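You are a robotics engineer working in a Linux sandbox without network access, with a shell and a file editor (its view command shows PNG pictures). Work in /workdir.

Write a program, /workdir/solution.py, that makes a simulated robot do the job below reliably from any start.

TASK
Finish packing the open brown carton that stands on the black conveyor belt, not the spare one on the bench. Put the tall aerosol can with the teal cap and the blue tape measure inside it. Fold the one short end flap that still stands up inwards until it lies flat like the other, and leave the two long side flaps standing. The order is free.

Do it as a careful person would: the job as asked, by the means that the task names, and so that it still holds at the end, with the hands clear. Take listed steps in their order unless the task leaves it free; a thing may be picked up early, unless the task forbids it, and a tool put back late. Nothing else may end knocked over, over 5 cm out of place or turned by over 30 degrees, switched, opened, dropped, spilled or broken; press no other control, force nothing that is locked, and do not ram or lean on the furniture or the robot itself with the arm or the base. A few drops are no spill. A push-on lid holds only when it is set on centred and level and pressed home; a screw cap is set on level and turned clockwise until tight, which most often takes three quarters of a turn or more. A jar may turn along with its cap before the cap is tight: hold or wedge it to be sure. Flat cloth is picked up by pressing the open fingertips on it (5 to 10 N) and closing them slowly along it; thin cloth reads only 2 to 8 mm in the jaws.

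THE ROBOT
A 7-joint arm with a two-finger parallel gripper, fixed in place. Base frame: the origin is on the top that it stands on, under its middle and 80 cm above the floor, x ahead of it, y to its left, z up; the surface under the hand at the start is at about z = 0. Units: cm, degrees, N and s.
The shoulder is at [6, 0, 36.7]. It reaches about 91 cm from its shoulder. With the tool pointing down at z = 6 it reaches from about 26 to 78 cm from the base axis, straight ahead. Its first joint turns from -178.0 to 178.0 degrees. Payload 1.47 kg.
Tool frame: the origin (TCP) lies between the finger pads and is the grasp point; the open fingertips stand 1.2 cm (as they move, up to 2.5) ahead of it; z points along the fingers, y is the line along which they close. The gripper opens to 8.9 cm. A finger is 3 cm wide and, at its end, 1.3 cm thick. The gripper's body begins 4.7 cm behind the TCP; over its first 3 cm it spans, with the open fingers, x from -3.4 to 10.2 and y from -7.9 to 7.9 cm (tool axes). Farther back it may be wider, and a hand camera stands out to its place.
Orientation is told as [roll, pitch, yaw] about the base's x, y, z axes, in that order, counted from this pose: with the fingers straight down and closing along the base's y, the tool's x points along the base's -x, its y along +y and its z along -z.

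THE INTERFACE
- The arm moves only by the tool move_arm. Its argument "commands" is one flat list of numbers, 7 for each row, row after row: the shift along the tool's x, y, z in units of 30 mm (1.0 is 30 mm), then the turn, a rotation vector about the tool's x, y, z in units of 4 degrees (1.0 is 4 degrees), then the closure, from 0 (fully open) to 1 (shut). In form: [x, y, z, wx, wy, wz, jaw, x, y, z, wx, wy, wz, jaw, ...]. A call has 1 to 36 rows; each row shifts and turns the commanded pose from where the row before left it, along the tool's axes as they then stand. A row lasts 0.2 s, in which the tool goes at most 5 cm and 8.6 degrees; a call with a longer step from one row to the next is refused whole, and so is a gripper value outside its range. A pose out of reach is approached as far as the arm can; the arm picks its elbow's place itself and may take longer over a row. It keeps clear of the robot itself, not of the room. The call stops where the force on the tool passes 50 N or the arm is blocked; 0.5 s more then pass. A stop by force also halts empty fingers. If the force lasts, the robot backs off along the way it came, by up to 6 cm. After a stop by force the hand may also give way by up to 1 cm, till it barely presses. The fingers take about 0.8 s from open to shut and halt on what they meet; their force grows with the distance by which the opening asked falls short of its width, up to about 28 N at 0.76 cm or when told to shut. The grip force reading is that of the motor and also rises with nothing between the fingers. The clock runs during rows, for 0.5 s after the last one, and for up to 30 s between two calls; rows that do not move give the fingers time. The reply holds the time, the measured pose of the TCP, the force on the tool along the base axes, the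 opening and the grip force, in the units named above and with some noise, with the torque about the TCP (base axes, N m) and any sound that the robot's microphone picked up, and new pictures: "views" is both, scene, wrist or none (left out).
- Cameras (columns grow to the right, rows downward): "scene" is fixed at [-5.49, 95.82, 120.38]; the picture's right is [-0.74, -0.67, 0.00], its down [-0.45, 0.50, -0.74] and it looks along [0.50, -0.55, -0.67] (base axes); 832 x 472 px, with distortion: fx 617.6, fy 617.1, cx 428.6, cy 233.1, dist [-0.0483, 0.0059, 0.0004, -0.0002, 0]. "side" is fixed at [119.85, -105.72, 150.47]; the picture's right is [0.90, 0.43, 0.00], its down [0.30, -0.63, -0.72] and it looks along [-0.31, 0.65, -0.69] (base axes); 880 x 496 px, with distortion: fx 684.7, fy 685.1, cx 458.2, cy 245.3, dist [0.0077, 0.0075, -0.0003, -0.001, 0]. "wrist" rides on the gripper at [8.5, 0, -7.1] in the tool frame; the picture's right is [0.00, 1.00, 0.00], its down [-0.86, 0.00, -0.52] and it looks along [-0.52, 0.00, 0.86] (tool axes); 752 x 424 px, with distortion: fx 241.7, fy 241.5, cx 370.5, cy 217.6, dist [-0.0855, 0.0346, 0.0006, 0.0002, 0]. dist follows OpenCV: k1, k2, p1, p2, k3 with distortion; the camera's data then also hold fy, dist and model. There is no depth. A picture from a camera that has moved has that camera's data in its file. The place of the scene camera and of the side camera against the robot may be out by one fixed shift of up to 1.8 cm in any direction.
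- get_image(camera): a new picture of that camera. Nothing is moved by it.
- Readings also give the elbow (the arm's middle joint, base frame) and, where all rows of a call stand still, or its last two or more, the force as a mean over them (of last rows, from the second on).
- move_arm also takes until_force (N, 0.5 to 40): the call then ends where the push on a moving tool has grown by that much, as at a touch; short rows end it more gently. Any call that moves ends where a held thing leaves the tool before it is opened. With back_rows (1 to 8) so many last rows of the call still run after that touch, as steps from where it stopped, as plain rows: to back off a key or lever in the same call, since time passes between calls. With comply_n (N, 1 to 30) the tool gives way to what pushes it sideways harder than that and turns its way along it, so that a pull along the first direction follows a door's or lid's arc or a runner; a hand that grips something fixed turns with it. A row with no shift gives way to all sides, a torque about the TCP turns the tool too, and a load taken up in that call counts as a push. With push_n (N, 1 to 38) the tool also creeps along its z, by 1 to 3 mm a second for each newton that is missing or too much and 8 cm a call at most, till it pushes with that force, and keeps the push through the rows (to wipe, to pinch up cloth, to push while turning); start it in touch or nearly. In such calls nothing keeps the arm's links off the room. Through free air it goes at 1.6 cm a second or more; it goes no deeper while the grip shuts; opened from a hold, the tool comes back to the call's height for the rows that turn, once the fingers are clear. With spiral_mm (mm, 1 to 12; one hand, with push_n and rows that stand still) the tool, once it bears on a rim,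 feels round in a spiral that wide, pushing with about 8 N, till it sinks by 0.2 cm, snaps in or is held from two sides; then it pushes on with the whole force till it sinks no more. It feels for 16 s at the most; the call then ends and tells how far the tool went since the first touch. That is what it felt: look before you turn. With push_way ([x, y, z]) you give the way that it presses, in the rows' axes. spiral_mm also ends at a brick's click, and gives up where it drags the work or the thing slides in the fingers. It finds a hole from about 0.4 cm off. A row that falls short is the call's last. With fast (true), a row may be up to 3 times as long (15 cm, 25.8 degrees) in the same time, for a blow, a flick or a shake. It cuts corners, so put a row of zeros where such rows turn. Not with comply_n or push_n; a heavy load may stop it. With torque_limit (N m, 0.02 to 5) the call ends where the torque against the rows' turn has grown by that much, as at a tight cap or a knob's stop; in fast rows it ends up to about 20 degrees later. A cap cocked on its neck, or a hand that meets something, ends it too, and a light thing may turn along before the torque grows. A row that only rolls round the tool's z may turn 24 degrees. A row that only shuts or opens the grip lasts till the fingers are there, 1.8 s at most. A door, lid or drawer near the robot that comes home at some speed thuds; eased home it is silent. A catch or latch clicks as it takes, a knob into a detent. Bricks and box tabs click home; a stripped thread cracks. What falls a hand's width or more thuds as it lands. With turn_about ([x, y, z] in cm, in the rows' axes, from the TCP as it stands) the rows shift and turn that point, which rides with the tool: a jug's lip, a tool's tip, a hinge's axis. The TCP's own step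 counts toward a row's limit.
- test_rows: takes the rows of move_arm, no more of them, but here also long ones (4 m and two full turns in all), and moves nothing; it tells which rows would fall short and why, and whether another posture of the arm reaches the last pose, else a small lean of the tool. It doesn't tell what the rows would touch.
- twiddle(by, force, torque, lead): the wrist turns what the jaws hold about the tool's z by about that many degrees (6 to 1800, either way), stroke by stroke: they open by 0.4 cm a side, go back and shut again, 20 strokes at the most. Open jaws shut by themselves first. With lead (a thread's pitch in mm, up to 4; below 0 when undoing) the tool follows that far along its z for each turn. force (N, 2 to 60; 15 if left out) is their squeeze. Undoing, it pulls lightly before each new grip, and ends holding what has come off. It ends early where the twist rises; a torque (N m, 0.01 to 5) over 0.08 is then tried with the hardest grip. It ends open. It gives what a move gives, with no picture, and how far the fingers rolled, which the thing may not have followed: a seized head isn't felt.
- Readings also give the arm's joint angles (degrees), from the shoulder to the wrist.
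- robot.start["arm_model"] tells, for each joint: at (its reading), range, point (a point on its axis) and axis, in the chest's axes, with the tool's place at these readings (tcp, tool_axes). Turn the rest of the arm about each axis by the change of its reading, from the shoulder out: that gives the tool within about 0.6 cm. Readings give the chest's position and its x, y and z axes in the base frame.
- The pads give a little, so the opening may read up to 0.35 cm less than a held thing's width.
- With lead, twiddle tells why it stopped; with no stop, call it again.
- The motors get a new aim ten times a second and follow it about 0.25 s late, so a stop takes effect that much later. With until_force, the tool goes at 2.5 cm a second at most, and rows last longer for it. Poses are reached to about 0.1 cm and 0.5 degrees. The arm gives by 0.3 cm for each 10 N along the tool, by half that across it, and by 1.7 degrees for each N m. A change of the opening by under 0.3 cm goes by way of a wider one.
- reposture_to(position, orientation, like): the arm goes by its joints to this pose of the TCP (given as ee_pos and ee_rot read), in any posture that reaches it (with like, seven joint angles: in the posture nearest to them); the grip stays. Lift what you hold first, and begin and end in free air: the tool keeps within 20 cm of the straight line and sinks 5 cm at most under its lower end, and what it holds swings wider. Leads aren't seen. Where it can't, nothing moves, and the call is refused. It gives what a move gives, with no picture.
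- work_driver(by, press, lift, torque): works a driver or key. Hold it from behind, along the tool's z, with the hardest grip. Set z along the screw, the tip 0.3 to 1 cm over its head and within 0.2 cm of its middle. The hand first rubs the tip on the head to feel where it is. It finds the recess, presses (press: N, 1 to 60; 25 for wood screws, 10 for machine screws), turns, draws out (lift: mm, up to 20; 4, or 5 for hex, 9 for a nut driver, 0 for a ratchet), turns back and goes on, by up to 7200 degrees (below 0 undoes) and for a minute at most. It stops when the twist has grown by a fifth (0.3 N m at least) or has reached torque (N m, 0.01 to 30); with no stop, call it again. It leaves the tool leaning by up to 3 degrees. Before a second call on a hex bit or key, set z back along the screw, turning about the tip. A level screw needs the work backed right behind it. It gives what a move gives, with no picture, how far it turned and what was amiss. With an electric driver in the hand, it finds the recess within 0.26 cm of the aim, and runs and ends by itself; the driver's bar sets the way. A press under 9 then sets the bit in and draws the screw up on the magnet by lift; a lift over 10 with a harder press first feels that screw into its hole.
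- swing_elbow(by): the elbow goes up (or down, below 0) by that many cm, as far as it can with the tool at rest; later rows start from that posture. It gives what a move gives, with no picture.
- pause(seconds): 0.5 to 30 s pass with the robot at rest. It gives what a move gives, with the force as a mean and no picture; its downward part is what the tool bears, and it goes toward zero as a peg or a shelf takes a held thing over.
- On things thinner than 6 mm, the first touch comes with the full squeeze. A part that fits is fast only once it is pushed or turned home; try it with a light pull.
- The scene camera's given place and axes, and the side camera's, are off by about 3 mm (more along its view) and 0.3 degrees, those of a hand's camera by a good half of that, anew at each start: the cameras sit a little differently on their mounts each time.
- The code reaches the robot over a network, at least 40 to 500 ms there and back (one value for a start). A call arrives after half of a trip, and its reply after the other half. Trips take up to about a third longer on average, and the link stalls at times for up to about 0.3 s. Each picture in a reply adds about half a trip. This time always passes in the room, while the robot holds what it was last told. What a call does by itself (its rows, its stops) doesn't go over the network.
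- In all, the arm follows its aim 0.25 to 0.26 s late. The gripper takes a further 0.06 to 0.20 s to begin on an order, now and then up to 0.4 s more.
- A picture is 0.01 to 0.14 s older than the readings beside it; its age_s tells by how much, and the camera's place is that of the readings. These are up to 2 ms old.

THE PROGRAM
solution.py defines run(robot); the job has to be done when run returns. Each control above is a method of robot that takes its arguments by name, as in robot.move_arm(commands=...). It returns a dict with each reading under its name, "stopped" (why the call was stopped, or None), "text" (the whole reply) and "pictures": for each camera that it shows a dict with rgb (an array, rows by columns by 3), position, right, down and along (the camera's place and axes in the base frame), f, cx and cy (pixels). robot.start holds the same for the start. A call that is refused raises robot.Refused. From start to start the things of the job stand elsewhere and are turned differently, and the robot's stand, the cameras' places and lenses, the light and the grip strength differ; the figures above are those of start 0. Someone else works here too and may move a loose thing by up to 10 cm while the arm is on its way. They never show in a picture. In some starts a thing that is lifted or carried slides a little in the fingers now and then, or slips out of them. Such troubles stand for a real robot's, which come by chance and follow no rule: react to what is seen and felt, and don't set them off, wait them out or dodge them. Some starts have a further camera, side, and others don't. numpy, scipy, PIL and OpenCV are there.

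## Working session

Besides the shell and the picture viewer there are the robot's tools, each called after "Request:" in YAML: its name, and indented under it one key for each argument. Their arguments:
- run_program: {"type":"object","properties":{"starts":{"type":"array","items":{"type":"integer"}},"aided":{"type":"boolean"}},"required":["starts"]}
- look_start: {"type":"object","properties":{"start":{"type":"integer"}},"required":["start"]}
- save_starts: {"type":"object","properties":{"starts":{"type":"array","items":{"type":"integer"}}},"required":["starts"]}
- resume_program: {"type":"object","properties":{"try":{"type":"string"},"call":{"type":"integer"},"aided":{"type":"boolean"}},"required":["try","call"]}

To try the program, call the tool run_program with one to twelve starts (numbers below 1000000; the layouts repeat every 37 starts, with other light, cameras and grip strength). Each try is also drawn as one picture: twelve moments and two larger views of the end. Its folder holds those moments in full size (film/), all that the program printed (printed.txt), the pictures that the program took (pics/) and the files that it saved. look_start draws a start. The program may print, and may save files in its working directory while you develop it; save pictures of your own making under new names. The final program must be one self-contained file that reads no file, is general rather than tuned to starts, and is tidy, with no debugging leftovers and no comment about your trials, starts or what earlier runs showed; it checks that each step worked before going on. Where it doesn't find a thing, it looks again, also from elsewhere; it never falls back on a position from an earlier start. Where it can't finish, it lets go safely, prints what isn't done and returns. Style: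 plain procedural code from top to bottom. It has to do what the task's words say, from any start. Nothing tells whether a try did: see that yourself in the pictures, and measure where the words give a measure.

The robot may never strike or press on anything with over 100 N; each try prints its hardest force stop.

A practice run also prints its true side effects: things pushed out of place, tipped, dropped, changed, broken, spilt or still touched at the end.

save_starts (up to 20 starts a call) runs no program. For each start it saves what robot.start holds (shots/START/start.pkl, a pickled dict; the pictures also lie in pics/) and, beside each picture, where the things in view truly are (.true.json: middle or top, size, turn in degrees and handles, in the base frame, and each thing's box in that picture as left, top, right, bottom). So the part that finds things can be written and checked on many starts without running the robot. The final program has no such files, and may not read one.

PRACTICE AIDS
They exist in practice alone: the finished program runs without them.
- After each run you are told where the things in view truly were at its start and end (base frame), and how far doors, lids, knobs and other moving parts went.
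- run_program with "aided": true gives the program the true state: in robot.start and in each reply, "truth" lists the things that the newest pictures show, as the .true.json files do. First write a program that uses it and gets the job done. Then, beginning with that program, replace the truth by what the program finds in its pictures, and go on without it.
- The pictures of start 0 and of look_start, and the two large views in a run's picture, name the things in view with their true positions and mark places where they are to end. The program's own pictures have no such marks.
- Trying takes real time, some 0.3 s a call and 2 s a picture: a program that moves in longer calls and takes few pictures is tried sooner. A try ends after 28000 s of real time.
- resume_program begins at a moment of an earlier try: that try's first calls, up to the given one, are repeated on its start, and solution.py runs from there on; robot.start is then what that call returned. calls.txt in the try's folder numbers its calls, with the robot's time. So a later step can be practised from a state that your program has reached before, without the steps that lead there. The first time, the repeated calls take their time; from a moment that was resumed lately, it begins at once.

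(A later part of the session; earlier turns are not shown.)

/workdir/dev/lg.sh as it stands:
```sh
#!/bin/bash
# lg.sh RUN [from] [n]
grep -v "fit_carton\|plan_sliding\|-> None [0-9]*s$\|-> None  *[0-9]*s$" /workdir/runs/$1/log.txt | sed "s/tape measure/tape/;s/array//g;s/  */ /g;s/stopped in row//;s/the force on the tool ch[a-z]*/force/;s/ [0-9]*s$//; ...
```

Request:
run_program:
  starts: [79,81,82,85,87,88,89,90,92,93,102,106]
  aided: true

```text
start 79: the program ran to its end; ended at 384 s after 177 calls; force stops 0; side effects: none; picture: runs/030_start79/film.png
truly, at the start (base frame, cm): contact cleaner can middle [60.0, -23.1, 7.5], turned 103.0 degrees; tape measure middle [50.1, -38.0, 2.7], turned 170.0 degrees; trailing flap of the open carton middle [32.6, 18.8, 30.9], turned to 3.0 degrees (shut 90.0, open 0.0)
truly, at the end (base frame, cm): contact cleaner can middle [37.1, 33.3, 8.9], turned 56.0 degrees; trailing flap of the open carton middle [33.7, 24.2, 25.1], turned to 90.1 degrees (shut 90.0, open 0.0); back flap of the open carton middle [24.3, 38.4, 31.4], turned to -3.0 degrees (shut 90.0, open 0.0); arm tip roller middle [50.3, 50.3, 49.5], turned to -0.0 degrees (shut 0.0, open 360.0); front flap of the open carton middle [47.9, 33.6, 31.4], turned to -2.0 degrees (shut 90.0, open 0.0); leading flap of the open carton middle [38.5, 47.8, 25.2], turned to 89.5 degrees (shut 90.0, open 0.0); lid middle [37.1, 33.3, 16.1], turned 56.0 degrees
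truly, parts that move: trailing flap of the open carton turns from 90 (shut) to 0 (open) degrees: 3 at the start, 3 to 94.2 on the way, 90.1 at the end; front flap of the open carton turns from 90 (shut) to 0 (open) degrees: -2 at the start, -2 to -2 on the way, -2 at the end; stop button slides from 0 (shut) to 5 (open) mm: -0 at the start, -0 to -0 on the way, -0 at the end; air valve turns from 0 (shut) to 90 (open) degrees: 90 at the start, 90 to 90 on the way, 90 at the end; reset button slides from 0 (shut) to 5 (open) mm: -0 at the start, -0 to -0 on the way, -0 at the end; start button slides from 0 (shut) to 5 (open) mm: -0 at the start, -0 to -0 on the way, -0 at the end; main switch turns from 0 (shut) to 90 (open) degrees: 90 at the start, 90 to 90 on the way, 90 at the end; speed dial turns from 0 (shut) to 90 (open) degrees: 45 at the start, 45 to 45 on the way, 45 at the end
Done: both things are packed and the flap lies flat.

start 81: the program ran to its end; ended at 391 s after 208 calls; force stops 0; side effects: none; picture: runs/030_start81/film.png
truly, at the start (base frame, cm): contact cleaner can middle [53.6, -31.4, 7.5], turned 166.0 degrees; tape measure middle [37.5, -42.3, 2.7], turned 94.0 degrees; trailing flap of the open carton middle [33.8, 22.9, 30.9], turned to 3.0 degrees (shut 90.0, open 0.0)
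truly, at the end (base frame, cm): contact cleaner can middle [35.2, 37.2, 8.9], turned -140.0 degrees; trailing flap of the open carton middle [34.7, 28.3, 25.1], turned to 90.1 degrees (shut 90.0, open 0.0); arm tip roller middle [50.3, 50.3, 49.5], turned to -0.0 degrees (shut 0.0, open 360.0); back flap of the open carton middle [24.8, 42.2, 31.4], turned to -3.0 degrees (shut 90.0, open 0.0); front flap of the open carton middle [48.6, 38.1, 31.4], turned to -2.0 degrees (shut 90.0, open 0.0); leading flap of the open carton middle [38.8, 52.0, 25.2], turned to 89.5 degrees (shut 90.0, open 0.0); folding arm middle [62.7, 62.7, 58.6], turned to -0.0 degrees (shut 0.0, open 70.0)
truly, parts that move: trailing flap of the open carton turns from 90 (shut) to 0 (open) degrees: 3 at the start, 3 to 94.8 on the way, 90.1 at the end; front flap of the open carton turns from 90 (shut) to 0 (open) degrees: -2 at the start, -2 to -2 on the way, -2 at the end; stop button slides from 0 (shut) to 5 (open) mm: -0 at the start, -0 to -0 on the way, -0 at the end; start button slides from 0 (shut) to 5 (open) mm: -0 at the start, -0 to -0 on the way, -0 at the end; air valve turns from 0 (shut) to 90 (open) degrees: 90 at the start, 90 to 90 on the way, 90 at the end; reset button slides from 0 (shut) to 5 (open) mm: -0 at the start, -0 to -0 on the way, -0 at the end; main switch turns from 0 (shut) to 90 (open) degrees: 90 at the start, 90 to 90 on the way, 90 at the end; jog button slides from 0 (shut) to 5 (open) mm: -0 at the start, -0 to -0 on the way, -0 at the end
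The tape measure slipped out of the fingers.
Done: both things are packed and the flap lies flat.

start 82: the program ran to its end; ended at 365 s after 178 calls; force stops 0; side effects: none; picture: runs/030_start82/film.png
truly, at the start (base frame, cm): contact cleaner can middle [75.0, -12.7, 7.5], turned 144.0 degrees; tape measure middle [45.5, -40.2, 2.7], turned -105.0 degrees; trailing flap of the open carton middle [55.5, 33.4, 30.9], turned to 3.0 degrees (shut 90.0, open 0.0); back flap of the open carton middle [37.0, 22.8, 31.4], turned to -3.0 degrees (shut 90.0, open 0.0); arm tip roller middle [50.3, 50.3, 49.5], turned to -0.0 degrees (shut 0.0, open 360.0)
truly, at the end (base frame, cm): contact cleaner can middle [40.2, 35.3, 8.9], turned 109.0 degrees; trailing flap of the open carton middle [50.1, 33.9, 25.1], turned to 90.1 degrees (shut 90.0, open 0.0); arm tip roller middle [50.3, 50.3, 49.5], turned to -0.0 degrees (shut 0.0, open 360.0); back flap of the open carton middle [37.0, 22.8, 31.4], turned to -3.0 degrees (shut 90.0, open 0.0); folding arm middle [62.7, 62.7, 58.6], turned to -0.0 degrees (shut 0.0, open 70.0); front flap of the open carton middle [39.1, 46.9, 31.4], turned to -2.0 degrees (shut 90.0, open 0.0); leading flap of the open carton middle [26.0, 36.0, 25.2], turned to 89.5 degrees (shut 90.0, open 0.0); lid middle [40.2, 35.3, 16.1], turned 109.0 degrees
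truly, parts that move: trailing flap of the open carton turns from 90 (shut) to 0 (open) degrees: 3 at the start, 3 to 94.5 on the way, 90.1 at the end; back flap of the open carton turns from 90 (shut) to 0 (open) degrees: -3 at the start, -3 to -3 on the way, -3 at the end; arm tip roller turns from 0 (shut) to 360 (open) degrees: -0 at the start, -0 to -0 on the way, -0 at the end; front flap of the open carton turns from 90 (shut) to 0 (open) degrees: -2 at the start, -2 to -2 on the way, -2 at the end; leading flap of the open carton turns from 90 (shut) to 0 (open) degrees: 89.9 at the start, 89.5 to 89.9 on the way, 89.5 at the end; main switch turns from 0 (shut) to 90 (open) degrees: 90 at the start, 90 to 90 on the way, 90 at the end; air valve turns from 0 (shut) to 90 (open) degrees: 90 at the start, 90 to 90 on the way, 90 at the end; start button slides from 0 (shut) to 5 (open) mm: -0 at the start, -0 to -0 on the way, -0 at the end
Done: both things are packed and the flap lies flat.

start 85: the program ran to its end; ended at 477 s after 245 calls; force stops 0; side effects: none; picture: runs/030_start85/film.png
truly, at the start (base frame, cm): contact cleaner can middle [53.8, -69.3, 8.1], turned 68.0 degrees; tape measure middle [34.2, -43.1, 3.3], turned 54.0 degrees; trailing flap of the open carton middle [72.1, -13.7, 31.5], turned to 3.0 degrees (shut 90.0, open 0.0); leading flap of the spare carton middle [57.4, 30.3, 30.9], turned to 6.0 degrees (shut 90.0, open 0.0)
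truly, at the end (base frame, cm): contact cleaner can middle [83.4, -9.4, 9.5], turned 148.0 degrees; tape measure middle [75.4, -8.3, 4.7], turned 171.0 degrees; trailing flap of the open carton middle [76.9, -11.5, 25.8], turned to 89.8 degrees (shut 90.0, open 0.0); back flap of the open carton middle [84.8, 3.6, 32.0], turned to -2.3 degrees (shut 90.0, open 0.0); front flap of the open carton middle [92.0, -19.4, 32.0], turned to -2.1 degrees (shut 90.0, open 0.0); lid middle [83.4, -9.4, 16.7], turned 148.0 degrees; leading flap of the open carton middle [99.9, -4.3, 25.8], turned to 89.3 degrees (shut 90.0, open 0.0)
truly, parts that move: trailing flap of the open carton turns from 90 (shut) to 0 (open) degrees: 3 at the start, 3 to 93.4 on the way, 89.8 at the end; leading flap of the spare carton turns from 90 (shut) to 0 (open) degrees: 6 at the start, 6 to 6 on the way, 6 at the end; front flap of the open carton turns from 90 (shut) to 0 (open) degrees: -2 at the start, -2.1 to -2 on the way, -2.1 at the end; back flap of the open carton turns from 90 (shut) to 0 (open) degrees: -3 at the start, -3.8 to -2.1 on the way, -2.3 at the end; start button slides from 0 (shut) to 5 (open) mm: -0 at the start, -0 to -0 on the way, -0 at the end; stop button slides from 0 (shut) to 5 (open) mm: -0 at the start, -0 to -0 on the way, -0 at the end; main switch turns from 0 (shut) to 90 (open) degrees: 90 at the start, 90 to 90 on the way, 90 at the end; reset button slides from 0 (shut) to 5 (open) mm: -0 at the start, -0 to -0 on the way, -0 at the end
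Done: both things are packed and the flap lies flat.

start 87: the program ran to its end; ended at 574 s after 246 calls; force stops 0; side effects: none; picture: runs/030_start87/film.png
truly, at the start (base frame, cm): contact cleaner can middle [59.4, -34.0, 7.5], turned -19.0 degrees; tape measure middle [47.6, -42.4, 2.7], turned 79.0 degrees; trailing flap of the open carton middle [41.5, 56.1, 30.9], turned to 3.0 degrees (shut 90.0, open 0.0)
truly, at the end (base frame, cm): contact cleaner can middle [36.5, 45.3, 8.9], turned -173.0 degrees; open carton top [30.2, 42.8, 0.8], turned -130.0 degrees; tape measure middle [27.1, 47.1, 2.4], turned 174.0 degrees; trailing flap of the open carton middle [38.0, 52.0, 25.1], turned to 90.1 degrees (shut 90.0, open 0.0); arm tip roller middle [50.3, 50.3, 49.5], turned to -0.0 degrees (shut 0.0, open 360.0); folding arm middle [62.7, 62.7, 58.6], turned to -0.0 degrees (shut 0.0, open 70.0); back flap of the open carton middle [39.4, 34.9, 31.4], turned to -3.0 degrees (shut 90.0, open 0.0); front flap of the open carton middle [21.0, 50.6, 31.4], turned to -2.0 degrees (shut 90.0, open 0.0); leading flap of the open carton middle [22.4, 33.6, 25.2], turned to 89.5 degrees (shut 90.0, open 0.0); lid middle [36.5, 45.3, 16.1], turned -173.0 degrees; rear emergency stop middle [23.3, 87.7, 60.6], slid to 0.0 (shut 0.0, open 0.8)
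truly, parts that move: trailing flap of the open carton turns from 90 (shut) to 0 (open) degrees: 3 at the start, 3 to 93 on the way, 90.1 at the end; back flap of the open carton turns from 90 (shut) to 0 (open) degrees: -3 at the start, -3 to -3 on the way, -3 at the end; start button slides from 0 (shut) to 5 (open) mm: -0 at the start, -0 to -0 on the way, -0 at the end; air valve turns from 0 (shut) to 90 (open) degrees: 90 at the start, 90 to 90 on the way, 90 at the end; stop button slides from 0 (shut) to 5 (open) mm: -0 at the start, -0 to -0 on the way, -0 at the end; reset button slides from 0 (shut) to 5 (open) mm: -0 at the start, -0 to -0 on the way, -0 at the end; main switch turns from 0 (shut) to 90 (open) degrees: 90 at the start, 90 to 90 on the way, 90 at the end; speed dial turns from 0 (shut) to 90 (open) degrees: 45 at the start, 45 to 45 on the way, 45 at the end
The tape measure slipped out of the fingers.
The can slipped out of the fingers.
Done: both things are packed and the flap lies flat.

start 88: the program ran to its end; ended at 315 s after 166 calls; force stops 0; side effects: none; picture: runs/030_start88/film.png
truly, at the start (base frame, cm): contact cleaner can middle [57.1, -33.3, 7.5], turned -113.0 degrees; tape measure middle [45.4, -43.9, 2.7], turned -150.0 degrees; trailing flap of the open carton middle [27.6, 49.3, 30.9], turned to 3.0 degrees (shut 90.0, open 0.0)
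truly, at the end (base frame, cm): contact cleaner can middle [35.5, 44.0, 8.9], turned -151.0 degrees; tape measure middle [43.5, 38.4, 4.1], turned -25.0 degrees; trailing flap of the open carton middle [31.7, 45.7, 25.1], turned to 90.1 degrees (shut 90.0, open 0.0); arm tip roller middle [50.3, 50.3, 49.5], turned to -0.0 degrees (shut 0.0, open 360.0); front flap of the open carton middle [33.2, 28.8, 31.4], turned to -2.0 degrees (shut 90.0, open 0.0); back flap of the open carton middle [48.8, 47.2, 31.4], turned to -3.0 degrees (shut 90.0, open 0.0); folding arm middle [62.7, 62.7, 58.6], turned to -0.0 degrees (shut 0.0, open 70.0); leading flap of the open carton middle [50.2, 30.2, 25.2], turned to 89.5 degrees (shut 90.0, open 0.0); lid middle [35.5, 44.0, 16.1], turned -151.0 degrees
truly, parts that move: trailing flap of the open carton turns from 90 (shut) to 0 (open) degrees: 3 at the start, 3 to 94.3 on the way, 90.1 at the end; leading flap of the open carton turns from 90 (shut) to 0 (open) degrees: 89.9 at the start, 89.5 to 89.9 on the way, 89.5 at the end; front flap of the open carton turns from 90 (shut) to 0 (open) degrees: -2 at the start, -2 to -2 on the way, -2 at the end; stop button slides from 0 (shut) to 5 (open) mm: -0 at the start, -0 to -0 on the way, -0 at the end; air valve turns from 0 (shut) to 90 (open) degrees: 90 at the start, 90 to 90 on the way, 90 at the end; main switch turns from 0 (shut) to 90 (open) degrees: 90 at the start, 90 to 90 on the way, 90 at the end; start button slides from 0 (shut) to 5 (open) mm: -0 at the start, -0 to -0 on the way, -0 at the end; reset button slides from 0 (shut) to 5 (open) mm: -0 at the start, -0 to -0 on the way, -0 at the end
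Done: both things are packed and the flap lies flat.

start 89: the program ran to its end; ended at 332 s after 182 calls; force stops 0; side effects: none; picture: runs/030_start89/film.png
truly, at the start (base frame, cm): contact cleaner can middle [64.6, -28.2, 7.5], turned 58.0 degrees; tape measure middle [29.8, -52.5, 2.7], turned -129.0 degrees; trailing flap of the open carton middle [17.5, 39.8, 30.9], turned to 3.0 degrees (shut 90.0, open 0.0); leading flap of the open carton middle [35.5, 16.3, 25.2], turned to 89.9 degrees (shut 90.0, open 0.0); lid middle [64.6, -28.2, 14.7], turned 58.0 degrees
truly, at the end (base frame, cm): contact cleaner can middle [27.3, 30.8, 8.9], turned -60.0 degrees; tape measure middle [19.3, 26.6, 4.1], turned -46.0 degrees; trailing flap of the open carton middle [20.8, 35.4, 25.1], turned to 90.1 degrees (shut 90.0, open 0.0); arm tip roller middle [46.7, 46.7, 49.5], turned to -0.0 degrees (shut 0.0, open 360.0); back flap of the open carton middle [37.8, 33.2, 31.4], turned to -3.0 degrees (shut 90.0, open 0.0); front flap of the open carton middle [18.7, 18.7, 31.4], turned to -0.1 degrees (shut 90.0, open 0.0); leading flap of the open carton middle [35.5, 16.3, 25.2], turned to 89.5 degrees (shut 90.0, open 0.0); lid middle [27.3, 30.8, 16.1], turned -60.0 degrees; folding arm middle [59.2, 59.1, 58.6], turned to -0.0 degrees (shut 0.0, open 70.0)
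truly, parts that move: trailing flap of the open carton turns from 90 (shut) to 0 (open) degrees: 3 at the start, 3 to 94.7 on the way, 90.1 at the end; leading flap of the open carton turns from 90 (shut) to 0 (open) degrees: 89.9 at the start, 89.5 to 89.9 on the way, 89.5 at the end; start button slides from 0 (shut) to 5 (open) mm: -0 at the start, -0 to -0 on the way, -0 at the end; stop button slides from 0 (shut) to 5 (open) mm: -0 at the start, -0 to -0 on the way, -0 at the end; reset button slides from 0 (shut) to 5 (open) mm: -0 at the start, -0 to -0 on the way, -0 at the end; air valve turns from 0 (shut) to 90 (open) degrees: 90 at the start, 90 to 90 on the way, 90 at the end; back flap of the open carton turns from 90 (shut) to 0 (open) degrees: -3 at the start, -3 to -3 on the way, -3 at the end; main switch turns from 0 (shut) to 90 (open) degrees: 90 at the start, 90 to 90 on the way, 90 at the end
Done: both things are packed and the flap lies flat.

start 90: the program ran to its end; ended at 500 s after 222 calls; force stops 0; side effects: none; picture: runs/030_start90/film.png
truly, at the start (base frame, cm): contact cleaner can middle [68.9, -16.6, 7.5], turned -79.0 degrees; open carton top [46.1, 40.6, 0.8], turned 68.0 degrees; tape measure middle [33.6, -44.3, 2.7], turned -2.0 degrees; trailing flap of the open carton middle [39.4, 24.4, 30.9], turned to 3.0 degrees (shut 90.0, open 0.0); front flap of the open carton middle [57.2, 36.0, 31.4], turned to -2.0 degrees (shut 90.0, open 0.0); arm tip roller middle [50.3, 50.3, 49.5], turned to -0.0 degrees (shut 0.0, open 360.0); back flap of the open carton middle [34.9, 45.2, 31.4], turned to -3.0 degrees (shut 90.0, open 0.0)
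truly, at the end (base frame, cm): contact cleaner can middle [41.6, 37.5, 8.9], turned -120.0 degrees; open carton top [46.1, 40.6, 0.8], turned 68.0 degrees; tape measure middle [49.9, 32.6, 4.1], turned 130.0 degrees; trailing flap of the open carton middle [41.5, 29.4, 25.1], turned to 90.1 degrees (shut 90.0, open 0.0); arm tip roller middle [50.3, 50.3, 49.5], turned to -0.0 degrees (shut 0.0, open 360.0); front flap of the open carton middle [57.2, 36.0, 31.4], turned to -2.0 degrees (shut 90.0, open 0.0); back flap of the open carton middle [34.9, 45.2, 31.4], turned to -3.0 degrees (shut 90.0, open 0.0); folding arm middle [62.7, 62.7, 58.6], turned to -0.0 degrees (shut 0.0, open 70.0); leading flap of the open carton middle [50.7, 51.7, 25.2], turned to 89.5 degrees (shut 90.0, open 0.0)
truly, parts that move: trailing flap of the open carton turns from 90 (shut) to 0 (open) degrees: 3 at the start, 3 to 94.5 on the way, 90.1 at the end; front flap of the open carton turns from 90 (shut) to 0 (open) degrees: -2 at the start, -2 to -2 on the way, -2 at the end; arm tip roller turns from 0 (shut) to 360 (open) degrees: -0 at the start, -0 to -0 on the way, -0 at the end; back flap of the open carton turns from 90 (shut) to 0 (open) degrees: -3 at the start, -3 to -3 on the way, -3 at the end; main switch turns from 0 (shut) to 90 (open) degrees: 90 at the start, 90 to 90 on the way, 90 at the end; air valve turns from 0 (shut) to 90 (open) degrees: 90 at the start, 90 to 90 on the way, 90 at the end; start button slides from 0 (shut) to 5 (open) mm: -0 at the start, -0 to -0 on the way, -0 at the end; stop button slides from 0 (shut) to 5 (open) mm: -0 at the start, -0 to -0 on the way, -0 at the end
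The tape measure slipped out of the fingers.
The tape measure slipped out of the fingers.
Done: both things are packed and the flap lies flat.

start 92: the program ran to its end; ended at 501 s after 242 calls; force stops 0; side effects: none; picture: runs/030_start92/film.png
truly, at the start (base frame, cm): contact cleaner can middle [79.6, -11.5, 8.1], turned 88.0 degrees; tape measure middle [57.2, -10.2, 3.3], turned -85.0 degrees; trailing flap of the open carton middle [57.1, 47.1, 31.5], turned to 3.0 degrees (shut 90.0, open 0.0)
truly, at the end (base frame, cm): contact cleaner can middle [70.8, 44.5, 9.5], turned -56.0 degrees; open carton top [73.9, 41.9, 1.4], turned -17.0 degrees; trailing flap of the open carton middle [62.4, 45.5, 25.8], turned to 89.6 degrees (shut 90.0, open 0.0); front flap of the open carton middle [70.4, 30.6, 32.0], turned to -0.9 degrees (shut 90.0, open 0.0); back flap of the open carton middle [77.4, 53.5, 32.0], turned to -3.0 degrees (shut 90.0, open 0.0); leading flap of the open carton middle [85.4, 38.4, 25.8], turned to 89.3 degrees (shut 90.0, open 0.0); lid middle [70.8, 44.5, 16.7], turned -56.0 degrees
truly, parts that move: trailing flap of the open carton turns from 90 (shut) to 0 (open) degrees: 3 at the start, 3 to 92.7 on the way, 89.6 at the end; start button slides from 0 (shut) to 5 (open) mm: -0 at the start, -0 to -0 on the way, -0 at the end; stop button slides from 0 (shut) to 5 (open) mm: -0 at the start, -0 to -0 on the way, -0 at the end; main switch turns from 0 (shut) to 90 (open) degrees: 90 at the start, 90 to 90 on the way, 90 at the end; front flap of the open carton turns from 90 (shut) to 0 (open) degrees: -2 at the start, -2 to -0.5 on the way, -0.9 at the end; reset button slides from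 0 (shut) to 5 (open) mm: -0 at the start, -0 to -0 on the way, -0 at the end; air valve turns from 0 (shut) to 90 (open) degrees: 90 at the start, 90 to 90 on the way, 90 at the end; jog button slides from 0 (shut) to 5 (open) mm: -0 at the start, -0 to -0 on the way, -0 at the end
Done: both things are packed and the flap lies flat.

start 93: the program ran to its end; ended at 496 s after 312 calls; force stops 0; side effects: lube on the floor; lube/cap on the floor; lube/cap was dropped, not set down; picture: runs/030_start93/film.png
truly, at the start (base frame, cm): contact cleaner can middle [47.9, -31.5, 7.5], turned -56.0 degrees; open carton top [43.3, 44.4, 0.8], turned 1.0 degrees; tape measure middle [30.9, -52.2, 2.7], turned -46.0 degrees; trailing flap of the open carton middle [25.8, 44.0, 30.9], turned to 3.0 degrees (shut 90.0, open 0.0); front flap of the open carton middle [43.6, 32.4, 31.4], turned to -2.0 degrees (shut 90.0, open 0.0); arm tip roller middle [50.3, 50.3, 49.5], turned to -0.0 degrees (shut 0.0, open 360.0); back flap of the open carton middle [43.0, 56.5, 31.4], turned to -3.0 degrees (shut 90.0, open 0.0); leading flap of the open carton middle [55.3, 44.7, 25.2], turned to 89.9 degrees (shut 90.0, open 0.0)
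truly, at the end (base frame, cm): tape measure middle [40.3, 37.1, 4.1], turned 124.0 degrees; trailing flap of the open carton middle [31.2, 44.1, 25.1], turned to 90.1 degrees (shut 90.0, open 0.0); arm tip roller middle [50.3, 50.3, 49.5], turned to -0.0 degrees (shut 0.0, open 360.0); front flap of the open carton middle [43.6, 32.4, 31.4], turned to -2.0 degrees (shut 90.0, open 0.0); back flap of the open carton middle [43.0, 56.5, 31.4], turned to -3.0 degrees (shut 90.0, open 0.0); folding arm middle [62.7, 62.7, 58.6], turned to -0.0 degrees (shut 0.0, open 70.0); leading flap of the open carton middle [55.3, 44.7, 25.2], turned to 89.5 degrees (shut 90.0, open 0.0)
truly, parts that move: trailing flap of the open carton turns from 90 (shut) to 0 (open) degrees: 3 at the start, 3 to 93.1 on the way, 90.1 at the end; front flap of the open carton turns from 90 (shut) to 0 (open) degrees: -2 at the start, -2 to -2 on the way, -2 at the end; arm tip roller turns from 0 (shut) to 360 (open) degrees: -0 at the start, -0 to -0 on the way, -0 at the end; back flap of the open carton turns from 90 (shut) to 0 (open) degrees: -3 at the start, -3 to -3 on the way, -3 at the end; leading flap of the open carton turns from 90 (shut) to 0 (open) degrees: 89.9 at the start, 89.5 to 89.9 on the way, 89.5 at the end; main switch turns from 0 (shut) to 90 (open) degrees: 90 at the start, 90 to 90 on the way, 90 at the end; start button slides from 0 (shut) to 5 (open) mm: -0 at the start, -0 to -0 on the way, -0 at the end; stop button slides from 0 (shut) to 5 (open) mm: -0 at the start, -0 to -0 on the way, -0 at the end
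The tape measure slipped out of the fingers.
The can slipped out of the fingers.
Not done: the can was not seen in the carton.

start 102: the program ran to its end; ended at 436 s after 222 calls; force stops 0; side effects: none; picture: runs/030_start102/film.png
truly, at the start (base frame, cm): contact cleaner can middle [70.1, -24.2, 7.5], turned -9.0 degrees; tape measure middle [55.5, -38.2, 2.7], turned -70.0 degrees; trailing flap of the open carton middle [50.4, 54.4, 30.9], turned to 3.0 degrees (shut 90.0, open 0.0); front flap of the open carton middle [30.1, 48.2, 31.4], turned to -2.0 degrees (shut 90.0, open 0.0); leading flap of the open carton middle [31.9, 31.3, 25.2], turned to 89.9 degrees (shut 90.0, open 0.0); arm tip roller middle [50.3, 50.3, 49.5], turned to -0.0 degrees (shut 0.0, open 360.0); back flap of the open carton middle [48.9, 33.1, 31.4], turned to -3.0 degrees (shut 90.0, open 0.0)
truly, at the end (base frame, cm): contact cleaner can middle [47.0, 44.0, 8.9], turned 119.0 degrees; open carton top [40.2, 40.2, 0.8], turned -129.0 degrees; tape measure middle [37.8, 42.1, 4.1], turned 16.0 degrees; trailing flap of the open carton middle [47.8, 49.5, 25.2], turned to 89.7 degrees (shut 90.0, open 0.0); arm tip roller middle [50.3, 50.3, 49.5], turned to -0.0 degrees (shut 0.0, open 360.0); folding arm middle [62.7, 62.7, 58.6], turned to -0.0 degrees (shut 0.0, open 70.0); front flap of the open carton middle [30.8, 47.8, 31.4], turned to -2.8 degrees (shut 90.0, open 0.0); back flap of the open carton middle [49.3, 32.8, 31.4], turned to 0.6 degrees (shut 90.0, open 0.0); leading flap of the open carton middle [32.6, 30.9, 25.2], turned to 89.3 degrees (shut 90.0, open 0.0); lid middle [47.0, 44.0, 16.1], turned 119.0 degrees
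truly, parts that move: trailing flap of the open carton turns from 90 (shut) to 0 (open) degrees: 3 at the start, 3 to 93.2 on the way, 89.7 at the end; front flap of the open carton turns from 90 (shut) to 0 (open) degrees: -2 at the start, -3.4 to -2 on the way, -2.8 at the end; leading flap of the open carton turns from 90 (shut) to 0 (open) degrees: 89.9 at the start, 89.3 to 89.9 on the way, 89.3 at the end; arm tip roller turns from 0 (shut) to 360 (open) degrees: -0 at the start, -0 to -0 on the way, -0 at the end; back flap of the open carton turns from 90 (shut) to 0 (open) degrees: -3 at the start, -3 to 0.7 on the way, 0.6 at the end; folding arm turns from 0 (shut) to 70 (open) degrees: -0 at the start, -0 to -0 on the way, -0 at the end; air valve turns from 0 (shut) to 90 (open) degrees: 90 at the start, 90 to 90 on the way, 90 at the end; main switch turns from 0 (shut) to 90 (open) degrees: 90 at the start, 90 to 90 on the way, 90 at the end
Done: both things are packed and the flap lies flat.

start 106: the program ran to its end; ended at 341 s after 171 calls; force stops 0; side effects: none; picture: runs/030_start106/film.png
truly, at the start (base frame, cm): contact cleaner can middle [63.8, -16.6, 7.5], turned 141.0 degrees; tape measure middle [49.0, -37.3, 2.7], turned -128.0 degrees; trailing flap of the open carton middle [14.9, 35.9, 30.9], turned to 3.0 degrees (shut 90.0, open 0.0); front flap of the open carton middle [24.9, 17.2, 31.4], turned to -2.0 degrees (shut 90.0, open 0.0); leading flap of the open carton middle [41.1, 22.3, 25.2], turned to 89.9 degrees (shut 90.0, open 0.0); back flap of the open carton middle [36.0, 38.6, 31.4], turned to -3.0 degrees (shut 90.0, open 0.0); arm tip roller middle [46.7, 46.7, 49.5], turned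 to -0.0 degrees (shut 0.0, open 360.0)
truly, at the end (base frame, cm): contact cleaner can middle [26.8, 32.7, 8.9], turned 5.0 degrees; tape measure middle [25.8, 22.9, 4.1], turned -94.0 degrees; trailing flap of the open carton middle [19.7, 33.4, 25.1], turned to 90.1 degrees (shut 90.0, open 0.0); arm tip roller middle [46.7, 46.7, 49.5], turned to -0.0 degrees (shut 0.0, open 360.0); back flap of the open carton middle [36.0, 38.6, 31.4], turned to -3.0 degrees (shut 90.0, open 0.0); front flap of the open carton middle [24.9, 17.2, 31.4], turned to -2.0 degrees (shut 90.0, open 0.0); leading flap of the open carton middle [41.1, 22.3, 25.2], turned to 89.5 degrees (shut 90.0, open 0.0); lid middle [26.8, 32.7, 16.1], turned 5.0 degrees
truly, parts that move: trailing flap of the open carton turns from 90 (shut) to 0 (open) degrees: 3 at the start, 3 to 94.7 on the way, 90.1 at the end; front flap of the open carton turns from 90 (shut) to 0 (open) degrees: -2 at the start, -2 to -2 on the way, -2 at the end; leading flap of the open carton turns from 90 (shut) to 0 (open) degrees: 89.9 at the start, 89.5 to 89.9 on the way, 89.5 at the end; back flap of the open carton turns from 90 (shut) to 0 (open) degrees: -3 at the start, -3 to -3 on the way, -3 at the end; arm tip roller turns from 0 (shut) to 360 (open) degrees: -0 at the start, -0 to -0 on the way, -0 at the end; main switch turns from 0 (shut) to 90 (open) degrees: 90 at the start, 90 to 90 on the way, 90 at the end; start button slides from 0 (shut) to 5 (open) mm: -0 at the start, -0 to -0 on the way, -0 at the end; stop button slides from 0 (shut) to 5 (open) mm: -0 at the start, -0 to -0 on the way, -0 at the end
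Done: both things are packed and the flap lies flat.
```

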